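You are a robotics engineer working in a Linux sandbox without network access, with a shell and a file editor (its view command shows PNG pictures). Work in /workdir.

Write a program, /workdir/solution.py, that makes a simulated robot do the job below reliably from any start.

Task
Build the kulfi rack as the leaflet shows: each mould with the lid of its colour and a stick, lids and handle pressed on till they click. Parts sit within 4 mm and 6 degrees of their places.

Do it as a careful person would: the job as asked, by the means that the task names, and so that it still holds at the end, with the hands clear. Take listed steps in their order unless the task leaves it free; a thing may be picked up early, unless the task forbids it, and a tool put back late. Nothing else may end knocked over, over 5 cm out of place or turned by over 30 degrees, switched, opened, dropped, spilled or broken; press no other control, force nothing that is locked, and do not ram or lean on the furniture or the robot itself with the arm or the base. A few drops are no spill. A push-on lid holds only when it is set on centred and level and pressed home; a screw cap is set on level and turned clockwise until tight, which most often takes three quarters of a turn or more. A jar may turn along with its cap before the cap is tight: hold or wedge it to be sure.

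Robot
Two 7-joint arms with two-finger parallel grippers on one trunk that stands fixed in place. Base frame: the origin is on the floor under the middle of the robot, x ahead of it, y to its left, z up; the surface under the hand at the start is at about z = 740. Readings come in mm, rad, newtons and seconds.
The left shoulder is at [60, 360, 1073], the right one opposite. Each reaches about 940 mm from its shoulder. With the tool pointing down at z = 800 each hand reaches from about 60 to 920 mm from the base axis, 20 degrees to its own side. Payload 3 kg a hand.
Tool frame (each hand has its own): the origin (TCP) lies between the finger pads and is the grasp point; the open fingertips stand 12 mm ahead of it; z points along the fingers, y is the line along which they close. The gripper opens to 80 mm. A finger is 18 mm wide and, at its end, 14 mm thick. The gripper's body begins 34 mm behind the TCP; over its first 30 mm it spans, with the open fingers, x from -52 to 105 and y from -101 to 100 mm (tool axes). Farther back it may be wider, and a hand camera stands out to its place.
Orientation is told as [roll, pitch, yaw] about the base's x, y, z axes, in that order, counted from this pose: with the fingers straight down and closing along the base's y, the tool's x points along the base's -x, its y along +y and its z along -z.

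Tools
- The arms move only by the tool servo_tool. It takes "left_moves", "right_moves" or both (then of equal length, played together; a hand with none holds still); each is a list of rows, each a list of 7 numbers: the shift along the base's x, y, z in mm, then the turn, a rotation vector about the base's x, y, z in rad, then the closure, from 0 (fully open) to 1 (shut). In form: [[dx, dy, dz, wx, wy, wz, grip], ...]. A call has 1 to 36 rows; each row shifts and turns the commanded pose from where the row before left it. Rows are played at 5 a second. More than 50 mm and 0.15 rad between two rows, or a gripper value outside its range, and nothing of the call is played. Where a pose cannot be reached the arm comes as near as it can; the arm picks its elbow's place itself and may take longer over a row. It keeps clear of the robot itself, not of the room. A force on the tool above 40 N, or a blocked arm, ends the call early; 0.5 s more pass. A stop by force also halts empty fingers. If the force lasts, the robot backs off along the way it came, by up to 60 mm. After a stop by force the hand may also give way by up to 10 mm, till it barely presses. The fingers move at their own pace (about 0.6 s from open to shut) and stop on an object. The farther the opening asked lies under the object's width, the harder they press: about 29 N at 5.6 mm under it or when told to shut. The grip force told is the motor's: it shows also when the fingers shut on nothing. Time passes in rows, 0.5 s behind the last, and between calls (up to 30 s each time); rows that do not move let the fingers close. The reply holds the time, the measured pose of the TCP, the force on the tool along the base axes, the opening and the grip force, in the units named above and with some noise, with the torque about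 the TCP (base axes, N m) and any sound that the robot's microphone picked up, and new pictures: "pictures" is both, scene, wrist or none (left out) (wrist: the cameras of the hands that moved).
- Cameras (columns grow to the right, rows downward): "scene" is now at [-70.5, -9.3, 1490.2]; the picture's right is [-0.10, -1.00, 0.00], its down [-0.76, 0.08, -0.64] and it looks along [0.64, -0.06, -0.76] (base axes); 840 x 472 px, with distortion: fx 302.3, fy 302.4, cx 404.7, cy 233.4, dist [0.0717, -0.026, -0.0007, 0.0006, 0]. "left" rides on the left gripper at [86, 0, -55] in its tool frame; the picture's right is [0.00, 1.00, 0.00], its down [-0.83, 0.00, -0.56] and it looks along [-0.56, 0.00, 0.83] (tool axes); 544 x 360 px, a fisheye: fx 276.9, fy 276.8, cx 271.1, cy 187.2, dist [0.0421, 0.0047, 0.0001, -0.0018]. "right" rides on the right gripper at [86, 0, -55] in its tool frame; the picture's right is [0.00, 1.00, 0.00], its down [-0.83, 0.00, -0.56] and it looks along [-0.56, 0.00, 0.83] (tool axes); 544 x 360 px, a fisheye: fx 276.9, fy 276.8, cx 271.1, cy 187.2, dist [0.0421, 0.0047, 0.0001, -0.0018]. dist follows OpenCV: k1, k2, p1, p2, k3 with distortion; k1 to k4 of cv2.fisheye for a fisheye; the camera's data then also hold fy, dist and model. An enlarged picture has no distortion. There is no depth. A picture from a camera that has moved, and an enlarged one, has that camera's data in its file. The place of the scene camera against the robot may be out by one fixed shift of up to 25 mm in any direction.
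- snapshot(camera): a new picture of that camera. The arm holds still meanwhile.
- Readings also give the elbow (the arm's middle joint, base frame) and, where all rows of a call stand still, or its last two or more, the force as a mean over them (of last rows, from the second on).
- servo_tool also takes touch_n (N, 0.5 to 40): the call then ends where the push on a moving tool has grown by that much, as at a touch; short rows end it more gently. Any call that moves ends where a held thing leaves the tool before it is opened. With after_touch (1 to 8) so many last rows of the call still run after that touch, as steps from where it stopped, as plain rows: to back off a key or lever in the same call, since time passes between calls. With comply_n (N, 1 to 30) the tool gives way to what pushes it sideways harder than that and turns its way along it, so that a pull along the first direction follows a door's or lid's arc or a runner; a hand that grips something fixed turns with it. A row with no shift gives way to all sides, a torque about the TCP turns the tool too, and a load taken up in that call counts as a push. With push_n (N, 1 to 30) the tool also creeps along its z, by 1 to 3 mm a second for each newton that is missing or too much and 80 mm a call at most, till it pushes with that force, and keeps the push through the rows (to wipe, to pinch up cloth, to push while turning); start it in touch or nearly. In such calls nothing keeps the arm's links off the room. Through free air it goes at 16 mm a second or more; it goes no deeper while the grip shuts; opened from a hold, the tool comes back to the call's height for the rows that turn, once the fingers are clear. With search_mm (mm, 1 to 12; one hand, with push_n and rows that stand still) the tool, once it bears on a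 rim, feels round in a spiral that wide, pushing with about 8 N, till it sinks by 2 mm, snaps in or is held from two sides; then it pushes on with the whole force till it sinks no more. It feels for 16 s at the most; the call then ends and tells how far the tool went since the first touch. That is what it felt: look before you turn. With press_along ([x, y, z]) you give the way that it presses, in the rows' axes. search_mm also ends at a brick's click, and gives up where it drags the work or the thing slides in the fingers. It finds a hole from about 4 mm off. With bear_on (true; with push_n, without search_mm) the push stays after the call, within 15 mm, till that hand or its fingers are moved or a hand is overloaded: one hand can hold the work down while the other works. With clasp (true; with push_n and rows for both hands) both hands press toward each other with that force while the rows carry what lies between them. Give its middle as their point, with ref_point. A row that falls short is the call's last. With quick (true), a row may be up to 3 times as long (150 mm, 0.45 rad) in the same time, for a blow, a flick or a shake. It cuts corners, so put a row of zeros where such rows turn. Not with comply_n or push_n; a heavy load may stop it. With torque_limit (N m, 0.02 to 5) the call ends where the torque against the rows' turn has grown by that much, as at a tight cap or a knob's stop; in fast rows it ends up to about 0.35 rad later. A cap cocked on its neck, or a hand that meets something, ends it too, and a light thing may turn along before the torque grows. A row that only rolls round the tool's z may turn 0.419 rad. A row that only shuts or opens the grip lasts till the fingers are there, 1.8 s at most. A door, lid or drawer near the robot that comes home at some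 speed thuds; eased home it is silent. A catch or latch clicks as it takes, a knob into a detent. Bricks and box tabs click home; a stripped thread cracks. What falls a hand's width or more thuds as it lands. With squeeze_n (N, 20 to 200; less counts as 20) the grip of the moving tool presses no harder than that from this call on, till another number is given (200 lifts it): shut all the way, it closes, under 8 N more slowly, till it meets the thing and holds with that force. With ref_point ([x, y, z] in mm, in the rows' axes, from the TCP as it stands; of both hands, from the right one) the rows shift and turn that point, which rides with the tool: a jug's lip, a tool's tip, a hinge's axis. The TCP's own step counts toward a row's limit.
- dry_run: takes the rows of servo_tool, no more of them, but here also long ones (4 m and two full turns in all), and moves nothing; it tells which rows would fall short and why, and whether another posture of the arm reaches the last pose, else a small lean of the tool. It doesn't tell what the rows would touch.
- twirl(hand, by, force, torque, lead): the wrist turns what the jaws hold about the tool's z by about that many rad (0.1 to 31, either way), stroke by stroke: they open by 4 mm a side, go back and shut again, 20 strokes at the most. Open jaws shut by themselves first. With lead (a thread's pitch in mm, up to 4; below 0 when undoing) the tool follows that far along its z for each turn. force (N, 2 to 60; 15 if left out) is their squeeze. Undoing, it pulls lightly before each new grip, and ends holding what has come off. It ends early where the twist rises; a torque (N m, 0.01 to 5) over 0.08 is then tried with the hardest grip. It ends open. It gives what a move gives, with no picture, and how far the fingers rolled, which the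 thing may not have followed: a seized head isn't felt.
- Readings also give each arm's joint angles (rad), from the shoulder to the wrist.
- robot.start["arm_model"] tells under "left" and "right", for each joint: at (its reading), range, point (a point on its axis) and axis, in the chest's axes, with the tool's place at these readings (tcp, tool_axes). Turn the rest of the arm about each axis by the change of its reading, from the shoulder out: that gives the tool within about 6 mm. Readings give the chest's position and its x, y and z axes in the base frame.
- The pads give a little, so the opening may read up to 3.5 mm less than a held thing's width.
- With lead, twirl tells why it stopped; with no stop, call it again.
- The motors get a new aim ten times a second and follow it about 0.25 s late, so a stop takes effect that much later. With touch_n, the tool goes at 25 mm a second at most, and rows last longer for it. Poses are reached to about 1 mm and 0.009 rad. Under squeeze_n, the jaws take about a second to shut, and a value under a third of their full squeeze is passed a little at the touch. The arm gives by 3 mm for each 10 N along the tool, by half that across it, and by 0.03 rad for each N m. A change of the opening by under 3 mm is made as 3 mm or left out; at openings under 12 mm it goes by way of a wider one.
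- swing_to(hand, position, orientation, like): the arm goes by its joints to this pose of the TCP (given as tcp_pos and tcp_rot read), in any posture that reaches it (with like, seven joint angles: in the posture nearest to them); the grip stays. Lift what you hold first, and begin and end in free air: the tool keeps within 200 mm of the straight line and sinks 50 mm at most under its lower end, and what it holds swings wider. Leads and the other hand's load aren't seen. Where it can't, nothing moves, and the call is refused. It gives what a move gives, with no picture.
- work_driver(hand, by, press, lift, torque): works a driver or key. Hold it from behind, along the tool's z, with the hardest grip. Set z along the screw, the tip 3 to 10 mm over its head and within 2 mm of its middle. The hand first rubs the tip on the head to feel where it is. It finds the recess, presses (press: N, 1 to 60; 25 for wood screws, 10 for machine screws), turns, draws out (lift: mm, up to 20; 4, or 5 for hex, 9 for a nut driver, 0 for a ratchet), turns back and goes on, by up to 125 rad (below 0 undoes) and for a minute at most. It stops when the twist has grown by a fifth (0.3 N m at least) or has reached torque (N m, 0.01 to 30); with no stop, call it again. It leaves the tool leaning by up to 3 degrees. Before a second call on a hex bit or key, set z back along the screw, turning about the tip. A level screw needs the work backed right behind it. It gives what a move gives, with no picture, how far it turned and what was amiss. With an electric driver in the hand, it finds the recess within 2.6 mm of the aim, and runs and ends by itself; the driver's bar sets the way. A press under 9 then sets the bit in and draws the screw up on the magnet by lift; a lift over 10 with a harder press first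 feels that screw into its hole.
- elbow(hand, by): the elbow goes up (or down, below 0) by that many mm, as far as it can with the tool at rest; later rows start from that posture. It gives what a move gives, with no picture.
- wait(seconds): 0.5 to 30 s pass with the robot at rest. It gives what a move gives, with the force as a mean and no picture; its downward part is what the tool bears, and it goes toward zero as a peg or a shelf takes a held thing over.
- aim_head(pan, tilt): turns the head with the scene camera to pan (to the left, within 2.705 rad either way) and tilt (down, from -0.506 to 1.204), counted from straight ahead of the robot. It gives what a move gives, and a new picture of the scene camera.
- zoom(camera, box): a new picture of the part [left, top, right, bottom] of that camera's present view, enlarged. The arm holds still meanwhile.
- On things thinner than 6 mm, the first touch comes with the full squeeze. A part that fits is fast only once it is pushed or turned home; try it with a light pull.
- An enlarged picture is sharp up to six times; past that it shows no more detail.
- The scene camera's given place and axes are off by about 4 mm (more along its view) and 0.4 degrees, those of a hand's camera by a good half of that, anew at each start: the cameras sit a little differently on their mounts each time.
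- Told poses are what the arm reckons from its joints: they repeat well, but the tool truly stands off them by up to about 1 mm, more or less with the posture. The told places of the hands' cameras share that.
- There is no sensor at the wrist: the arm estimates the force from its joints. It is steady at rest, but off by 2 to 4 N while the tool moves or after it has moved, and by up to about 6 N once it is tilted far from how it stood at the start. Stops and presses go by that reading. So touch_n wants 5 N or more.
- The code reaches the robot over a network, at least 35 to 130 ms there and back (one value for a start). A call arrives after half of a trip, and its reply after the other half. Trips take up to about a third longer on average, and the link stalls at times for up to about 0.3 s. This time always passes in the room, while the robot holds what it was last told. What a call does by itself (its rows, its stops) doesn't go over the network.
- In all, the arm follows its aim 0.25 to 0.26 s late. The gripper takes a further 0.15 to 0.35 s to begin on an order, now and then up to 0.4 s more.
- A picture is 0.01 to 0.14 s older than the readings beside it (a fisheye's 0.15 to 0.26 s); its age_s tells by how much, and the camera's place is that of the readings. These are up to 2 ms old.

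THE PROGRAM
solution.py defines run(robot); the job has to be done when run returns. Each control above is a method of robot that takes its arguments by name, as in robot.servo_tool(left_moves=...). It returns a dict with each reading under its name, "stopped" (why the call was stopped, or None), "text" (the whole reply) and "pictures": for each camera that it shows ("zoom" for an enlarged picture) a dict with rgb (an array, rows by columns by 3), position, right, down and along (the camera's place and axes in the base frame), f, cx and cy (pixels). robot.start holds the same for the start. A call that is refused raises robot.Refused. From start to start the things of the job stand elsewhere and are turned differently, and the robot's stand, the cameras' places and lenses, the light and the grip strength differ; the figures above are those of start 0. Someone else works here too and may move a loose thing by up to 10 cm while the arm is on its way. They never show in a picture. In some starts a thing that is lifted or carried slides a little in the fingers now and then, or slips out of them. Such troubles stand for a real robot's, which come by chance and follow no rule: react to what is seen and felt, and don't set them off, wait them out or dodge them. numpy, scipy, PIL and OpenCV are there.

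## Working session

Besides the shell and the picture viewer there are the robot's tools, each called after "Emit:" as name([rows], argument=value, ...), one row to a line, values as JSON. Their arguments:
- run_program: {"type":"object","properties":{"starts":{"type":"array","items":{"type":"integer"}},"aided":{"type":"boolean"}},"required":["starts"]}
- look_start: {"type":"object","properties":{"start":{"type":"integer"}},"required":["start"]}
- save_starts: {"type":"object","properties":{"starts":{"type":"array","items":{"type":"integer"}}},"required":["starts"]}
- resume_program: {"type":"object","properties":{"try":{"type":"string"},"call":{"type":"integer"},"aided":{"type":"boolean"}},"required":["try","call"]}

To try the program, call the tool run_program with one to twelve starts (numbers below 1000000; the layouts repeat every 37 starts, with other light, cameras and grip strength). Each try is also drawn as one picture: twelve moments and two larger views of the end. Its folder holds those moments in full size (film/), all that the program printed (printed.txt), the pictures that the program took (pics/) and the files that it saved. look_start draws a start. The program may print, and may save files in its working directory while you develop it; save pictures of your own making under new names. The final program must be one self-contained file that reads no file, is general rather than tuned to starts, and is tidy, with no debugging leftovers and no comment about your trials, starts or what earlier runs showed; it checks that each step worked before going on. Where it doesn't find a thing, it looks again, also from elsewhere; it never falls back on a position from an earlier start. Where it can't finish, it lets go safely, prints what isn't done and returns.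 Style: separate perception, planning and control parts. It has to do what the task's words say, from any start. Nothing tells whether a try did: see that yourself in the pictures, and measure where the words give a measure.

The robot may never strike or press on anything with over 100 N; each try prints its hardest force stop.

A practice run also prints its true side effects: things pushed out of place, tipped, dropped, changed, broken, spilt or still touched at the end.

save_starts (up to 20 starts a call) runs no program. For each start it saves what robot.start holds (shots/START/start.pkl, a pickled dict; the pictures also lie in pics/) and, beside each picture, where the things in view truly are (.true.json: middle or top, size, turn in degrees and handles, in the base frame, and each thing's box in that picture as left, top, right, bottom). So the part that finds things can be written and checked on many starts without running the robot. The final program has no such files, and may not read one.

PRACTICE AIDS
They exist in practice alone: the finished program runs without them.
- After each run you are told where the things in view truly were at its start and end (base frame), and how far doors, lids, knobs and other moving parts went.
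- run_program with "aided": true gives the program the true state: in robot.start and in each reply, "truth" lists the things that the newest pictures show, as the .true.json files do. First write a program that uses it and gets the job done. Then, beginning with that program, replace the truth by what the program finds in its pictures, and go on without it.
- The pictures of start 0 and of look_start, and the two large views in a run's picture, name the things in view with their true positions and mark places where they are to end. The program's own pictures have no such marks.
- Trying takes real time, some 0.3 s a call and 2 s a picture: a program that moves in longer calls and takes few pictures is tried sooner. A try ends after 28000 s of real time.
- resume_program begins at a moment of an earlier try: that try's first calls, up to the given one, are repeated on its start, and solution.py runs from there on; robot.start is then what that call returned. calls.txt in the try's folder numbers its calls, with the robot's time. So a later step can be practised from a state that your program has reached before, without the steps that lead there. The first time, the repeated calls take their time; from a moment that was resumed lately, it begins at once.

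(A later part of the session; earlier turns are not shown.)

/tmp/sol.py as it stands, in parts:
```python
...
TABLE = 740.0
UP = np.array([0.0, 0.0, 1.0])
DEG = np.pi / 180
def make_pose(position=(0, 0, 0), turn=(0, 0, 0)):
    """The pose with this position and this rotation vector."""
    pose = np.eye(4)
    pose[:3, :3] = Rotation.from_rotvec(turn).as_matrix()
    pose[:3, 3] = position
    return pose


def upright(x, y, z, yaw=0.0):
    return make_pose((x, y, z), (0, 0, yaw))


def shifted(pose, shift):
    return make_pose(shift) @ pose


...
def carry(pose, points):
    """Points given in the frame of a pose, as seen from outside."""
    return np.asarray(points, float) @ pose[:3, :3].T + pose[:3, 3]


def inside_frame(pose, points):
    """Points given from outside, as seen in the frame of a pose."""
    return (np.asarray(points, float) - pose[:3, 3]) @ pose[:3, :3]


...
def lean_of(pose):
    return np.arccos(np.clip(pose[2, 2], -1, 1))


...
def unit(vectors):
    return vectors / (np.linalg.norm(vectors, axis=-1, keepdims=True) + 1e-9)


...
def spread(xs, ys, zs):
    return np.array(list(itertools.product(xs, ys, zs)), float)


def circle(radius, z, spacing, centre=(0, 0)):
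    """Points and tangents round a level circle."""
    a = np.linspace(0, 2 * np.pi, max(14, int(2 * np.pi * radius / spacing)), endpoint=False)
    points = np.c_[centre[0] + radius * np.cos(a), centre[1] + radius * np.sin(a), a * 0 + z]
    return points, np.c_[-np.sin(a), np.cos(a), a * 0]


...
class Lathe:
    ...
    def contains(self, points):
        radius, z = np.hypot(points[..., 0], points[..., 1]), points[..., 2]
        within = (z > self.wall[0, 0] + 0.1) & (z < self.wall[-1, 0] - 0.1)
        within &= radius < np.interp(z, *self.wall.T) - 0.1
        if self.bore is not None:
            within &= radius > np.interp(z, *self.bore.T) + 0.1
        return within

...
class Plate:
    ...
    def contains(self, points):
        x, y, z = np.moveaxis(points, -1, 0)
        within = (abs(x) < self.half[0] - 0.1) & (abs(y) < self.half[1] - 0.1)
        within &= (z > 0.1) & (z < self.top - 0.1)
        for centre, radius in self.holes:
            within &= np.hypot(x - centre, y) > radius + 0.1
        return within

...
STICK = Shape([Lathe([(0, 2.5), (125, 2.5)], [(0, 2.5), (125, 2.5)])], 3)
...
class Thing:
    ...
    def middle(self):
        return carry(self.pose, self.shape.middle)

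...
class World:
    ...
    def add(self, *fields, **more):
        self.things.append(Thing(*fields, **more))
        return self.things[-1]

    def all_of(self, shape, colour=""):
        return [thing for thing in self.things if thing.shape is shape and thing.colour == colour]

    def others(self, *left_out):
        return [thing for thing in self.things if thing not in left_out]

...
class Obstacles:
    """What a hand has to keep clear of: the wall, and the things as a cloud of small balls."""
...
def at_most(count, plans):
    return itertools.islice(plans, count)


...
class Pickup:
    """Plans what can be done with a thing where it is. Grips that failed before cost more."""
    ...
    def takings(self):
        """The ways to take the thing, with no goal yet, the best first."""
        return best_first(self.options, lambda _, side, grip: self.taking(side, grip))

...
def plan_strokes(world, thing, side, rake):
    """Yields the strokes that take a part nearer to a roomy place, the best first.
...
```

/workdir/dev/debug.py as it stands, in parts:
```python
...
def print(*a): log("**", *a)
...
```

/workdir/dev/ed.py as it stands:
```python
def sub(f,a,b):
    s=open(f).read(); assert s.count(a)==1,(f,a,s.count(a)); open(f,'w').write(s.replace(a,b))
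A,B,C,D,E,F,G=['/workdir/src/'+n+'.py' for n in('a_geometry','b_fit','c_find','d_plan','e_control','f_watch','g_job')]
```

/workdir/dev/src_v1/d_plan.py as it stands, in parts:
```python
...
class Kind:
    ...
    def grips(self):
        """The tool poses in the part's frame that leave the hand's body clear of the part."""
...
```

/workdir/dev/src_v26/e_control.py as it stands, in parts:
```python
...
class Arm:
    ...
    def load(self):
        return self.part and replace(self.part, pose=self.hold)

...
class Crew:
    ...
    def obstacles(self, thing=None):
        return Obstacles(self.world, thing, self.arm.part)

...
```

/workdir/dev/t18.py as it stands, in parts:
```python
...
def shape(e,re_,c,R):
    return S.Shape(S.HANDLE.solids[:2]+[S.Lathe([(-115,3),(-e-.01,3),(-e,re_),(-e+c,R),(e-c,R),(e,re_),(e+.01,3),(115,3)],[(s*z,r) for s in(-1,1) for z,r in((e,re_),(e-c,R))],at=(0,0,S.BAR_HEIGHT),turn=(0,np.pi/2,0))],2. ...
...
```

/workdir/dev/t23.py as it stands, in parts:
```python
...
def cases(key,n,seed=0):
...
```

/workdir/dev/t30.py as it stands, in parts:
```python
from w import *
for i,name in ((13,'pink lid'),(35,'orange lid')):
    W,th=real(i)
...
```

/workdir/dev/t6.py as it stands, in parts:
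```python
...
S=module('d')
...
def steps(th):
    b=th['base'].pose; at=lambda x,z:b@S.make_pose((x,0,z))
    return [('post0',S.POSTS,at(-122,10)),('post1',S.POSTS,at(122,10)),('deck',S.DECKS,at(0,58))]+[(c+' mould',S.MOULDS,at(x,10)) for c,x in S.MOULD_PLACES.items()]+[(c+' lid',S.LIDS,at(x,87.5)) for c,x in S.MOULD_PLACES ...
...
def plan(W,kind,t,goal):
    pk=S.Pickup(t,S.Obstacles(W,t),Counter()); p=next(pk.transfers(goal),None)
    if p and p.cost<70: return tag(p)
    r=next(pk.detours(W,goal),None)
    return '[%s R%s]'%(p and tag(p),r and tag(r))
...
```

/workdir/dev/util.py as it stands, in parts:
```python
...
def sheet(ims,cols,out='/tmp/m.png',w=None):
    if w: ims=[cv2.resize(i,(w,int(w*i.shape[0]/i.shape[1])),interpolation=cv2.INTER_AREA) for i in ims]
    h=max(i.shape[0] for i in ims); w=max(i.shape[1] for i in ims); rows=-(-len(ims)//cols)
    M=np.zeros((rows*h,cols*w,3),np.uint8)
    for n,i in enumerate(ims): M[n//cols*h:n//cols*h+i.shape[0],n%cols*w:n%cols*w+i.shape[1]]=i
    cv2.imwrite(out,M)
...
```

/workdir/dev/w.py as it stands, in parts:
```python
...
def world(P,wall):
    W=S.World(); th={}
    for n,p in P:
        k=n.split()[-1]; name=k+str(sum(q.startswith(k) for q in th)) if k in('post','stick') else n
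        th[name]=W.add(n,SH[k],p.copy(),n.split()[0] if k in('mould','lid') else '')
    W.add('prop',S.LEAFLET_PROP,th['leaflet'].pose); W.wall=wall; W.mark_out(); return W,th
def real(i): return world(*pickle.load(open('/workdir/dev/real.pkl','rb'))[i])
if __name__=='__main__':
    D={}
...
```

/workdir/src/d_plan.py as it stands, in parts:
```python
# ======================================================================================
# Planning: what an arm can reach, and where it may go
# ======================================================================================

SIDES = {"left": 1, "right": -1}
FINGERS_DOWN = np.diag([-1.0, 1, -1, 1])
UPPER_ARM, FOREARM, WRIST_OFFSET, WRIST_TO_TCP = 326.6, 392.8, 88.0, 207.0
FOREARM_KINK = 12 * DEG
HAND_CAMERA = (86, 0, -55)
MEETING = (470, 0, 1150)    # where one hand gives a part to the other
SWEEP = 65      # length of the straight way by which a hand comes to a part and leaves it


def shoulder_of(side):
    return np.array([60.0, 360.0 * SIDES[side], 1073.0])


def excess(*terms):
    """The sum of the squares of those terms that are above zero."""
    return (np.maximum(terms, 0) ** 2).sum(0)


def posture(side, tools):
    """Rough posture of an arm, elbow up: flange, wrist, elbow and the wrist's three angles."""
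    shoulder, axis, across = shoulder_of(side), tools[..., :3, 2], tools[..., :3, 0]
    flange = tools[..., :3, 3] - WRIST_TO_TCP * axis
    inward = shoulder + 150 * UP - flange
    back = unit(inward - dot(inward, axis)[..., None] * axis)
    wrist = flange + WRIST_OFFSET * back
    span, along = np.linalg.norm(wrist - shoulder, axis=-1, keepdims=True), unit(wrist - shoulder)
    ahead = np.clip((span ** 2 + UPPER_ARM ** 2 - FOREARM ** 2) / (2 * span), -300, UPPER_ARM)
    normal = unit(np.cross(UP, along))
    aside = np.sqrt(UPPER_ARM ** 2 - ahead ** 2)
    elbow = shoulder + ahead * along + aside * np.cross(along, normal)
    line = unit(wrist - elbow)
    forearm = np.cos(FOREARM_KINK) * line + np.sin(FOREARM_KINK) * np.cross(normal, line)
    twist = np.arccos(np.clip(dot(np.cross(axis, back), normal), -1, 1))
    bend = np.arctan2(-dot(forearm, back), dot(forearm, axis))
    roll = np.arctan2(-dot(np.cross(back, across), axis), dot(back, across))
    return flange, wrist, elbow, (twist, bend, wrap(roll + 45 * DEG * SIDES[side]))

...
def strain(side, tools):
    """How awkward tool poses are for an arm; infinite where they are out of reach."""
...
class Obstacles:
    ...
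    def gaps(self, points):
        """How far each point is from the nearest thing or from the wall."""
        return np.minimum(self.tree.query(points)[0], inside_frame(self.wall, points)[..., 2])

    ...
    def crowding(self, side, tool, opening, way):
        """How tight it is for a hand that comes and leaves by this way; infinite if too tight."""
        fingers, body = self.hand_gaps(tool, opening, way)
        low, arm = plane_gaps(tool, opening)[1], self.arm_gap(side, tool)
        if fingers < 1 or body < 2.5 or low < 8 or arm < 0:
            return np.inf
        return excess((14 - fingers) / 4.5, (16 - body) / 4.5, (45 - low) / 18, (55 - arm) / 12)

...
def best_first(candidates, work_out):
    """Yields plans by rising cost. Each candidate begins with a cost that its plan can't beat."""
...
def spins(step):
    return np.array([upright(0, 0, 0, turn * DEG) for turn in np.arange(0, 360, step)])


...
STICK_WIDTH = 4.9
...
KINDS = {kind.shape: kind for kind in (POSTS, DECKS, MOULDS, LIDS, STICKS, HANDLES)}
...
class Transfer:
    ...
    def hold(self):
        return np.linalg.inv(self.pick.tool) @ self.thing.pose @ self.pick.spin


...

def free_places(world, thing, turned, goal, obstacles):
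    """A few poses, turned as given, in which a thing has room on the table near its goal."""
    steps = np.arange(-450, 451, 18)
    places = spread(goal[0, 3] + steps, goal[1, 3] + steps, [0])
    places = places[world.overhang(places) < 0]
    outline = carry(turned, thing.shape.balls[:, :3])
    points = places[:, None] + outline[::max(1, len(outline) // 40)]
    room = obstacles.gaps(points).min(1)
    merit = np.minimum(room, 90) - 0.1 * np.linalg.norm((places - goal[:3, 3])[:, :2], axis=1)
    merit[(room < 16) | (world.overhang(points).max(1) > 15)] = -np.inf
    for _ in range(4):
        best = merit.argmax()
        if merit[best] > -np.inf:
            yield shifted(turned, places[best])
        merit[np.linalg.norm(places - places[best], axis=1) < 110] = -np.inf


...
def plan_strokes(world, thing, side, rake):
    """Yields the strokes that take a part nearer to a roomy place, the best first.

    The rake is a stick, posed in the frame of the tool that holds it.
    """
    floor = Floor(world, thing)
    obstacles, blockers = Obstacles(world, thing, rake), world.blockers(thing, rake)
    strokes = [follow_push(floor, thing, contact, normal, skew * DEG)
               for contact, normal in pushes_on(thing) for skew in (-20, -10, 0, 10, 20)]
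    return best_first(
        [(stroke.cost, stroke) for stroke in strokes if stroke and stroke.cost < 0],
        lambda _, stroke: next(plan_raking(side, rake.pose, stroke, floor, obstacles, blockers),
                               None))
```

```bash
cd /workdir/dev; cat > t33.py <<'E'
# rake planner offline
from w import *
def topdown(W,t,trail,strokes,text=''):
    c=t.middle if not trail else S.carry(trail[0],t.shape.middle); k=0.9; n=480
    im=np.full((n,n,3),255,np.uint8)
    px=lambda P:np.rint(np.stack([n/2-(P[...,1]-c[1])*k,n/2-(P[...,0]-c[0])*k],-1)).astype(int)
    for o in W.others(t):
        P=o.points
        for p,u in zip(P,px(P)): cv2.circle(im,tuple(map(int,u)),1,(190,190,190) if p[2]>790 else (60,60,60),-1)
    a,b=px(S.carry(W.wall,[(-900,0,0),(900,0,0)])); cv2.line(im,tuple(map(int,a)),tuple(map(int,b)),(0,0,0),1)
    for j,pose in enumerate(trail+[t.pose]):
        for u in px(S.replace(t,pose=pose).points): cv2.circle(im,tuple(map(int,u)),1,(0,0,255) if j==0 else (0,160,0) if j==len(trail) else (255,200,120),-1)
    for s in strokes:
        a,b=px(np.array([s.rake[:3,3],s.contact+s.length*s.way])); cv2.arrowedLine(im,tuple(map(int,a)),tuple(map(int,b)),(255,0,255),1)
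    cv2.putText(im,text,(3,14),0,0.45,(0,0,0),1); return im
def rake_out(W,th,t,verbose=True,noise=0,rng=np.random.default_rng(0)):
    stick=next(s for s in W.all_of(S.STICK) if s is not t)
    opts=[]
    pk=S.Pickup(stick,S.Obstacles(W,stick),Counter())
    for side in S.SIDES:
        p=next((p for p in S.at_most(60,pk.takings()) if p.side==side),None)
        if p:
            s=next(S.plan_strokes(S.copy.copy(W),t,side,S.replace(stick,pose=p.hold)),None)
            if s: opts.append((p.cost+s.cost,p))
    if not opts: return False,[],[]
    p=min(opts,key=lambda o:o[0])[1]; keep=stick.pose; W.things.remove(stick); trail,strokes=[],[]; ok=False
    for k in range(14):
        s=next(S.plan_strokes(W,t,p.side,S.replace(stick,pose=p.hold)),None)
        if not s: break
        trail.append(t.pose); strokes.append(s); t.pose=s.motion@t.pose
        q=next(S.Pickup(t,S.Obstacles(W,t),Counter()).takings(),None)
        if verbose: print(k,p.side,'cost %.0f len %d lean %.0f'%(s.cost,s.length,S.lean_of(s.rake)/S.DEG),t.middle,q and q.cost,flush=True)
        if q and q.cost<45: ok=True; break
    W.things.append(stick)
    return ok,trail,strokes
if __name__=='__main__':
  ims=[]
  for i,name in ((13,'pink lid'),(35,'orange lid')):
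    W,th=real(i)
    for n,kind,goal in steps(th):
        if n==name: break
        th[n].pose=goal
    t0=time.time(); ok,trail,strokes=rake_out(W,th,th[name]); print(i,ok,time.time()-t0); ims.append(topdown(W,th[name],trail,strokes,str(i)))
  sheet(ims,2)
E
python3 t33.py
```

```text
0 right cost -45 len 65 lean 28 [ 699.18 -243.76  749.53] 1.1818979672492662
13 True 6.614981651306152
0 left cost -71 len 90 lean 15 [673.85  49.66 749.51] 1.2917534356709226
35 True 3.2134780883789062
```

View /tmp/m.png

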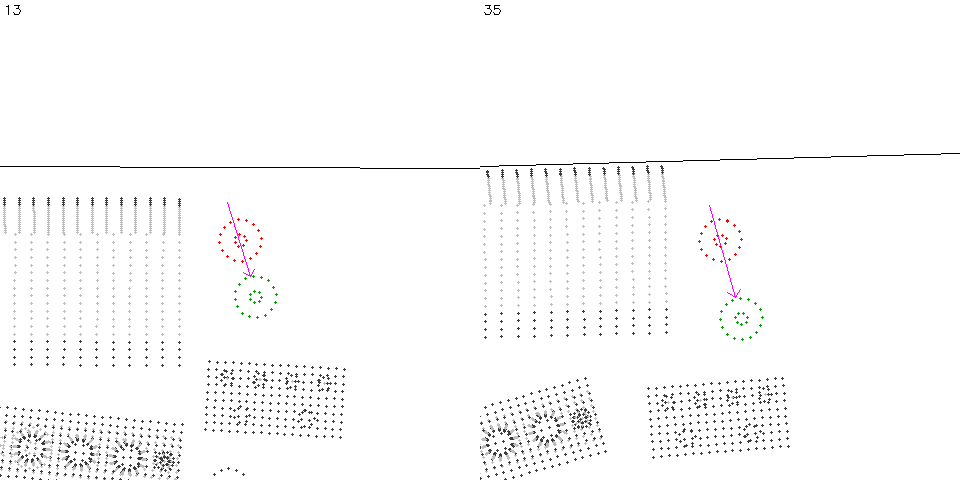

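```bash
cd /workdir/dev; cat > t34.py <<'E'
# raking coverage for dropped parts
from t33 import *
import t23, w
REAL=pickle.load(open('real.pkl','rb'))
t23.layout=lambda i:world(*REAL[i])
for key in sys.argv[2:]:
    t0=time.time(); n=0; res=[]; ims=[]
    for i,W,th,t,kind,goal,obs in t23.cases(key,int(sys.argv[1])):
        n+=1; p=next(S.Pickup(t,obs,Counter()).takings(),None)
        if p and p.cost<100: continue
        if key=='stick':
            th['stick0' if t is not th['stick0'] else 'stick1'].pose=th['base'].pose@S.make_pose((-81,0,15))
        ok,trail,strokes=rake_out(W,th,t,False); res.append((ok,len(strokes)))
        ims.append(topdown(W,t,trail,strokes,'%d %s %d %s'%(i,ok,len(strokes),p and round(p.cost))))
    print(key,n,'need',len(res),'fail',sum(not r[0] for r in res),res,'%.0fs'%(time.time()-t0),flush=True)
    if ims: sheet(ims[:15],5,'/tmp/r_%s.png'%key,300)
E
(python3 t34.py 30 post mould > /tmp/a.txt 2>&1 & python3 t34.py 30 lid stick > /tmp/b.txt 2>&1; wait); cat /tmp/a.txt /tmp/b.txt
```

```text
post 30 need 19 fail 11 [(False, 1), (False, 1), (False, 2), (True, 2), (True, 1), (True, 1), (False, 2), (True, 1), (False, 1), (False, 2), (False, 3), (True, 2), (False, 4), (True, 2), (False, 3), (True, 2), (True, 3), (False, 1), (False, 2)] 66s
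mould 30 need 24 fail 10 [(False, 5), (True, 2), (True, 1), (True, 4), (False, 4), (True, 1), (False, 2), (True, 1), (True, 1), (False, 4), (True, 1), (False, 2), (False, 1), (True, 2), (True, 2), (True, 2), (True, 1), (False, 3), (False, 2), (True, 2), (True, 1), (False, 2), (True, 4), (False, 11)] 96s
lid 30 need 10 fail 1 [(True, 2), (True, 1), (True, 1), (True, 1), (False, 4), (True, 1), (True, 2), (True, 1), (True, 2), (True, 1)] 311s
stick 30 need 13 fail 1 [(True, 2), (True, 1), (True, 2), (True, 1), (True, 1), (False, 1), (True, 5), (True, 2), (True, 1), (True, 1), (True, 2), (True, 1), (True, 1)] 38s
```

View /tmp/r_post.png

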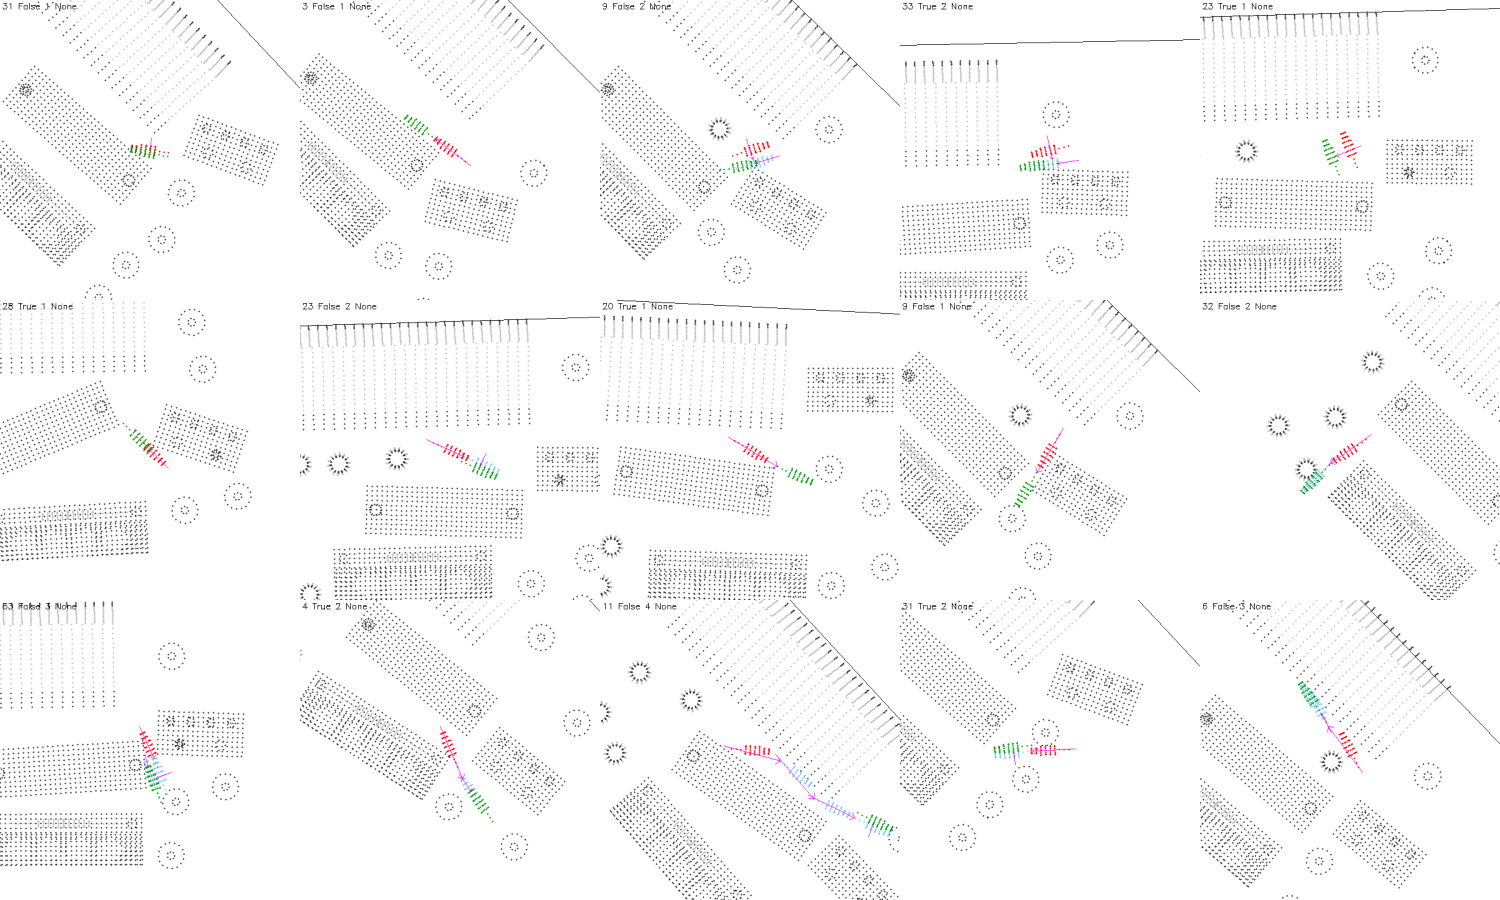

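View /tmp/r_mould.png

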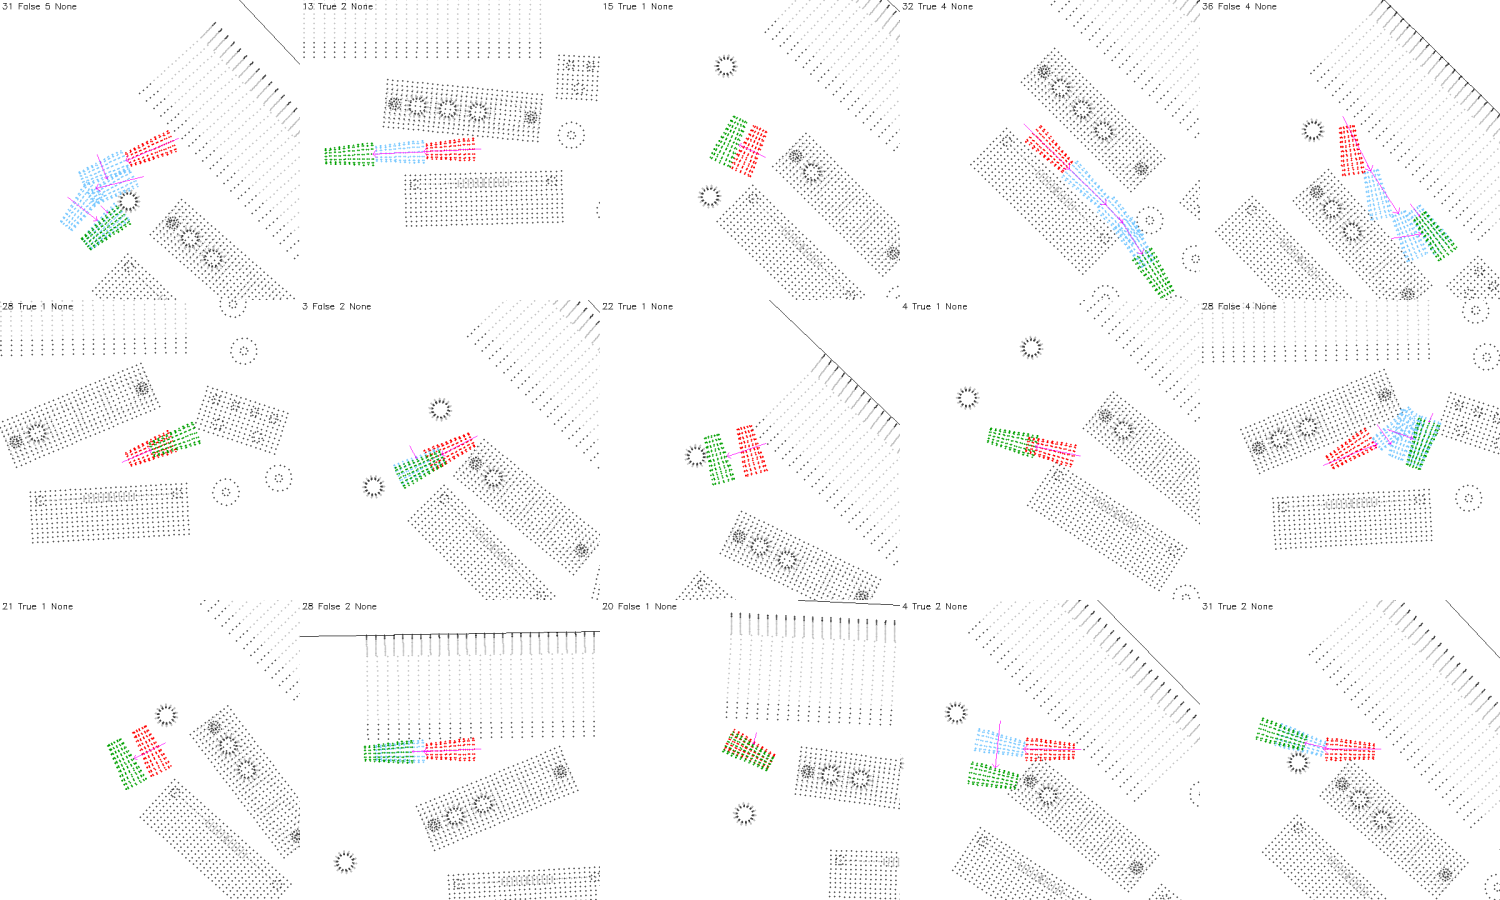

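```bash
cd /workdir; python3 - <<'E'
s=open('src/d_plan.py').read()
a=s.index('# ======================================================================================\n# Planning: raking')
s=s[:a]+'''# ======================================================================================
# Planning: raking a part out of a tight place, with a stick
# ======================================================================================

CELL = 2.5          # of the maps of the table
RUN_UP = 12         # how far from a part the rake comes down
RAKE_HOVER = 120    # the height from which it comes down
RAKE_LEANS = [make_pose(turn=lean * DEG * np.array([np.cos(a), np.sin(a), 0]))
              for lean in (0, 15, 28, 40) for a in np.arange(0, 360 if lean else 1, 45) * DEG]


def discs_of(thing):
    """A round part as seen from above: the centres and the radii of a row of discs."""
    wall = thing.shape.solids[0].wall
    radius, length = wall[:, 1].max(), wall[-1, 0]
    if abs(thing.pose[2, 2]) > 0.7:
        return thing.middle[None], np.array([radius])
    levels = np.linspace(0.7 * radius, length - 0.7 * radius, 11)
    return carry(thing.pose, spread([0], [0], levels)), np.interp(levels, *wall.T)


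class Floor:
    """Maps of the table round a part.

    They tell how far it is to what stops the part (clearance), to what stops a hand that takes it
    (room), and to a place with room all round (distance).
    """

    def __init__(self, world, thing):
        steps = CELL * np.arange(-160, 161)
        self.corner = thing.middle[:2] + steps[0]
        places = spread(steps, steps, [0]).reshape(len(steps), -1, 3) + thing.middle * (1, 1, 0)
        others, balls = world.others(thing), thing.balls()
        self.level = max((balls[:, 2] - balls[:, 3]).min(), TABLE)
        to_wall, overhang = inside_frame(world.wall, places)[..., 2], world.overhang(places)
        taken = (to_wall < 0) | (overhang > 60)
        for other, level in itertools.product(others, np.linspace(self.level + 2.5,
                                                                  balls[:, 2].max(), 3)):
            taken |= other.contains(places + level * UP)
        self.clearance = CELL * (ndimage.distance_transform_edt(~taken) - 0.5
                                 - (ndimage.distance_transform_edt(taken) - 1) * taken)

        points = np.vstack([other.points for other in others])
        tall = points[abs(points[:, 2] - thing.middle[2] - 90) < 60, :2]
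        self.room = np.minimum(cKDTree(tall).query(places[..., :2])[0], to_wall)
        room = np.min([self.room, 175 - overhang, self.clearance + 75], axis=0)
        span = np.min([np.linalg.norm((places - shoulder_of(side))[..., :2], axis=-1)
                       for side in SIDES], axis=0)
        self.distance = 4 * np.maximum(125 - room, 0) + 2 * np.maximum(span - 680, 0)
        toll = 10 * CELL * (self.clearance < discs_of(thing)[1].min() - 3)
        lengths = CELL * np.hypot(*np.mgrid[-1:2, -1:2])
        for _ in steps[::2]:
            nearby = ndimage.grey_erosion(self.distance, structure=-lengths)
            self.distance = np.minimum(self.distance, nearby + toll)

    def read(self, chart, points):
        cells = np.moveaxis(points[..., :2] - self.corner, -1, 0) / CELL
        return ndimage.map_coordinates(chart, cells, order=1, mode="nearest")

    def tightness(self, thing):
        """Roughly how much room a hand lacks that takes the part from above."""
        kind = KINDS[thing.shape]
        frames = thing.pose @ kind.spins @ make_pose(kind.grips[0].pose[:3, 3] * UP)
        frames = frames[abs(frames[:, 2, 1]) < 0.08][::1 + 3 * (abs(thing.pose[2, 2]) > 0.7)]
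        across = frames[:, None, :3, 1] * np.linspace(-1, 1, 9)[:, None]
        body = self.read(self.room, frames[:, None, :3, 3] + 85 * across) - 30
        fingers = self.read(self.clearance,
                            frames[:, None, :3, 3] + (kind.grips[0].opening / 2 + 7) * across) - 7
        return max(-np.minimum(body, fingers).min(1).max(), 0)

    def way_to_go(self, thing):
        return min(self.read(self.distance, discs_of(thing)[0]).mean(), 8 * self.tightness(thing))


@dataclass
class Stroke:
    """A push on a part: where the rake meets it, which way and how far, and the part after it.

    The rake's pose is that of its tip, set down before the run-up.
    """
    cost: float
    contact: np.ndarray
    way: np.ndarray
    length: float
    after: Thing
    rake: np.ndarray = None

    def tool(self, hold):
        """The tool's pose before the run-up, if the rake has this pose in it."""
        tip = hold if hold[2, 2] < 0 else hold @ make_pose((0, 0, 125), (np.pi, 0, 0))
        return self.rake @ np.linalg.inv(tip)

    @property
    def shift(self):
        return ((self.contact - self.rake[:3, 3]) @ self.way + self.length) * self.way


def pushes_on(thing):
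    """Points at which to push a round part, each with the inward normal there."""
    centres, radii = discs_of(thing)
    if len(centres) == 1:
        return [(centres[0] - radii[0] * way, way) for way in spins(15)[:, :3, 0]]
    ends = carry(thing.pose, spread([0], [0], thing.shape.solids[0].wall[[0, -1], 0]))
    along = unit((ends[1] - ends[0]) * (1, 1, 0))
    return [(ends[0], along), (ends[1], -along)] * (thing.shape is not STICK) + [
        (centres[n] - radii[n] * way, way)
        for n in (1, 5, 9) for way in (np.cross(UP, along), np.cross(along, UP))]


def follow_push(floor, thing, contact, normal, skew):
    """Yields ever longer strokes that push a part so. It swings about the rake and along walls."""
    centres, radii = discs_of(thing)
    way = carry(upright(0, 0, 0, skew), normal)
    lever = (contact - centres.mean(0)) * (1, 1, 0)
    inertia = lever @ lever + centres[:, :2].var(0).sum() + radii.mean() ** 2 / 2
    least = np.minimum(radii - 2, floor.read(floor.clearance, centres) - 0.5)
    least[least < radii - 7] = -np.inf
    turn = 0.0
    for length in range(5, 91, 5):
        turn += 5 * np.cross(carry(upright(0, 0, 0, turn), lever), way)[2] / inertia
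        for turn in turn + np.array([0, 1, -1, 2, -2, 3.5, -3.5, 5, -5]) * DEG:
            motion = upright(*(contact + length * way), turn) @ make_pose(-contact)
            if all(floor.read(floor.clearance, carry(motion, centres)) > least):
                break
        else:
            return
        if (abs(skew - turn) > 35 * DEG
                or floor.read(floor.clearance, contact[None] + (length - 2.5) * way) < 2):
            return
        yield Stroke(25 + 0.15 * length + 25 * abs(skew) + 15 * abs(turn), contact, way, length,
                     replace(thing, pose=motion @ thing.pose))


class Raking:
    """Plans how a part is pushed to where it can be taken.

    The rake is a stick, posed in the frame of the tool that holds it.
    """

    def __init__(self, world, thing, side, rake):
        self.thing, self.side, self.hold = thing, side, rake.pose
        self.floor, self.obstacles = Floor(world, thing), Obstacles(world, thing, rake)

    def rake_poses(self, stroke):
        """Yields the stroke with poses of the rake that keep it and the hand clear, best first."""
        def work_out(cost, rake):
            posed = replace(stroke, rake=rake)
            for share in (0, 0.5, 1):
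                tool = shifted(posed.tool(self.hold), share * posed.shift)
                cost += self.obstacles.crowding(self.side, tool, STICK_WIDTH, UP) / 3
                if cost == np.inf:
                    return None
            return replace(posed, cost=stroke.cost + cost)

        height, candidates = stroke.contact[2] - self.floor.level, []
        run = np.arange(0, stroke.length + RUN_UP, 4)[:, None] * stroke.way
        rise = spread([0], [0], range(0, 160, 8))
        for lean in RAKE_LEANS:
            slope = lean[:3, 2] / lean[2, 2]
            run_up = RUN_UP + height * abs(slope @ stroke.way)
            rake = shifted(lean, stroke.contact - height * slope - run_up * stroke.way)
            shaft = carry(rake, spread([0], [0], range(16, 110, 6)))[:, None]
            if (self.floor.read(self.floor.clearance, rake[:3, 3] + run).min() > 2 and
                    self.obstacles.gaps(shaft + np.vstack([run, rise, rise + run[-1]])).min() > 6):
                tools = replace(stroke, rake=rake @ spins(15)).tool(self.hold)
                strains = [strain(self.side, shifted(tools, shift))
                           for shift in (0 * UP, RAKE_HOVER * UP, run[-1])]
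                candidates += zip(np.max(strains, axis=0) + (lean_of(lean) / 0.25) ** 2,
                                  rake @ spins(15))
        return best_first(candidates, work_out)

    def strokes_on(self, thing):
        for (contact, normal), skew in itertools.product(pushes_on(thing), (-18, 0, 18)):
            yield from list(follow_push(self.floor, thing, contact, normal, skew * DEG))[::-3]

    def series(self):
        """Yields series of strokes after which the part can be taken, the likeliest first."""
        queue, seen, order = [], set(), itertools.count()

        def enter(strokes):
            cost = sum(map(by_cost, strokes)) + 1.5 * self.floor.way_to_go(strokes[-1].after)
            heapq.heappush(queue, (cost, next(order), strokes))

        for stroke in self.strokes_on(self.thing):
            enter([stroke])
        while queue and len(seen) < 100:
            *before, last = heapq.heappop(queue)[2]
            place = tuple(np.round(discs_of(last.after)[0][[0, -1], :2].ravel() / 12))
            if place in seen:
                continue
            if last.rake is None:
                for stroke in at_most(1, self.rake_poses(last)):
                    enter([*before, stroke])
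                continue
            seen.add(place)
            if self.floor.tightness(last.after) < 6 and is_free(last.after, self.obstacles):
                yield [*before, last]
            for stroke in self.strokes_on(last.after):
                enter([*before, last, stroke])
'''
s=s.replace('''def free_places(world''','''def is_free(thing, obstacles):
    """Whether a hand has room enough to take a thing."""
    return any(plan.cost < 45 for plan in at_most(1, Pickup(thing, obstacles, Counter()).takings()))


def free_places(world''')
open('src/d_plan.py','w').write(s)
s=open('dev/t33.py').read()
a=s.index('def rake_out'); b=s.index("if __name__")
s=s[:a]+'''def rake_out(W,th,t,verbose=True):
    stick=next(s for s in W.all_of(S.STICK) if s is not t)
    opts=[]
    pk=S.Pickup(stick,S.Obstacles(W,stick),Counter())
    for side in S.SIDES:
        p=next((p for p in S.at_most(60,pk.takings()) if p.side==side),None)
        if p:
            t0=time.time(); s=next(S.Raking(W,t,side,S.replace(stick,pose=p.hold),stick).series(),None)
            if verbose: print(side,s and [round(k.cost) for k in s],'%.0fs'%(time.time()-t0),flush=True)
            if s: opts.append((p.cost+sum(k.cost for k in s),s))
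    if not opts: return False,[],[]
    strokes=min(opts,key=lambda o:o[0])[1]; trail=[t.pose]+[s.after.pose for s in strokes[:-1]]; t.pose=strokes[-1].after.pose
    return True,trail,strokes
'''+s[b:]
open('dev/t33.py','w').write(s)
E
cd dev; python3 - <<'E'
from ed import *
sub(D,'''    The rake is a stick, posed in the frame of the tool that holds it.
    """

    def __init__(self, world, thing, side, rake):
        self.thing, self.side, self.hold = thing, side, rake.pose
''','''    The rake is a stick, and the hold is its pose in the tool of the arm on this side.
    """

    def __init__(self, world, thing, rake, side, hold):
        self.thing, self.side, self.hold = thing, side, hold
''')
sub('t33.py','S.Raking(W,t,side,S.replace(stick,pose=p.hold),stick)','S.Raking(W,t,stick,side,p.hold)')
E
python3 t33.py; (timeout 560 python3 t34.py 20 post  > /tmp/a.txt 2>&1 & timeout 560 python3 t34.py 20 mould > /tmp/b.txt 2>&1; wait); cat /tmp/a.txt /tmp/b.txt
```

```text
left None 95s
right [31] 14s
13 True 109.32408499717712
left [29] 5s
right [31] 7s
35 True 12.230341672897339
post 20 need 14 fail 0 [(True, 3), (True, 2), (True, 2), (True, 1), (True, 1), (True, 1), (True, 1), (True, 1), (True, 1), (True, 2), (True, 1), (True, 2), (True, 2), (True, 1)] 70s
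mould 20 need 17 fail 1 [(False, 0), (True, 2), (True, 1), (True, 2), (True, 1), (True, 1), (True, 2), (True, 1), (True, 1), (True, 2), (True, 1), (True, 3), (True, 1), (True, 2), (True, 2), (True, 1), (True, 2)] 344s
```

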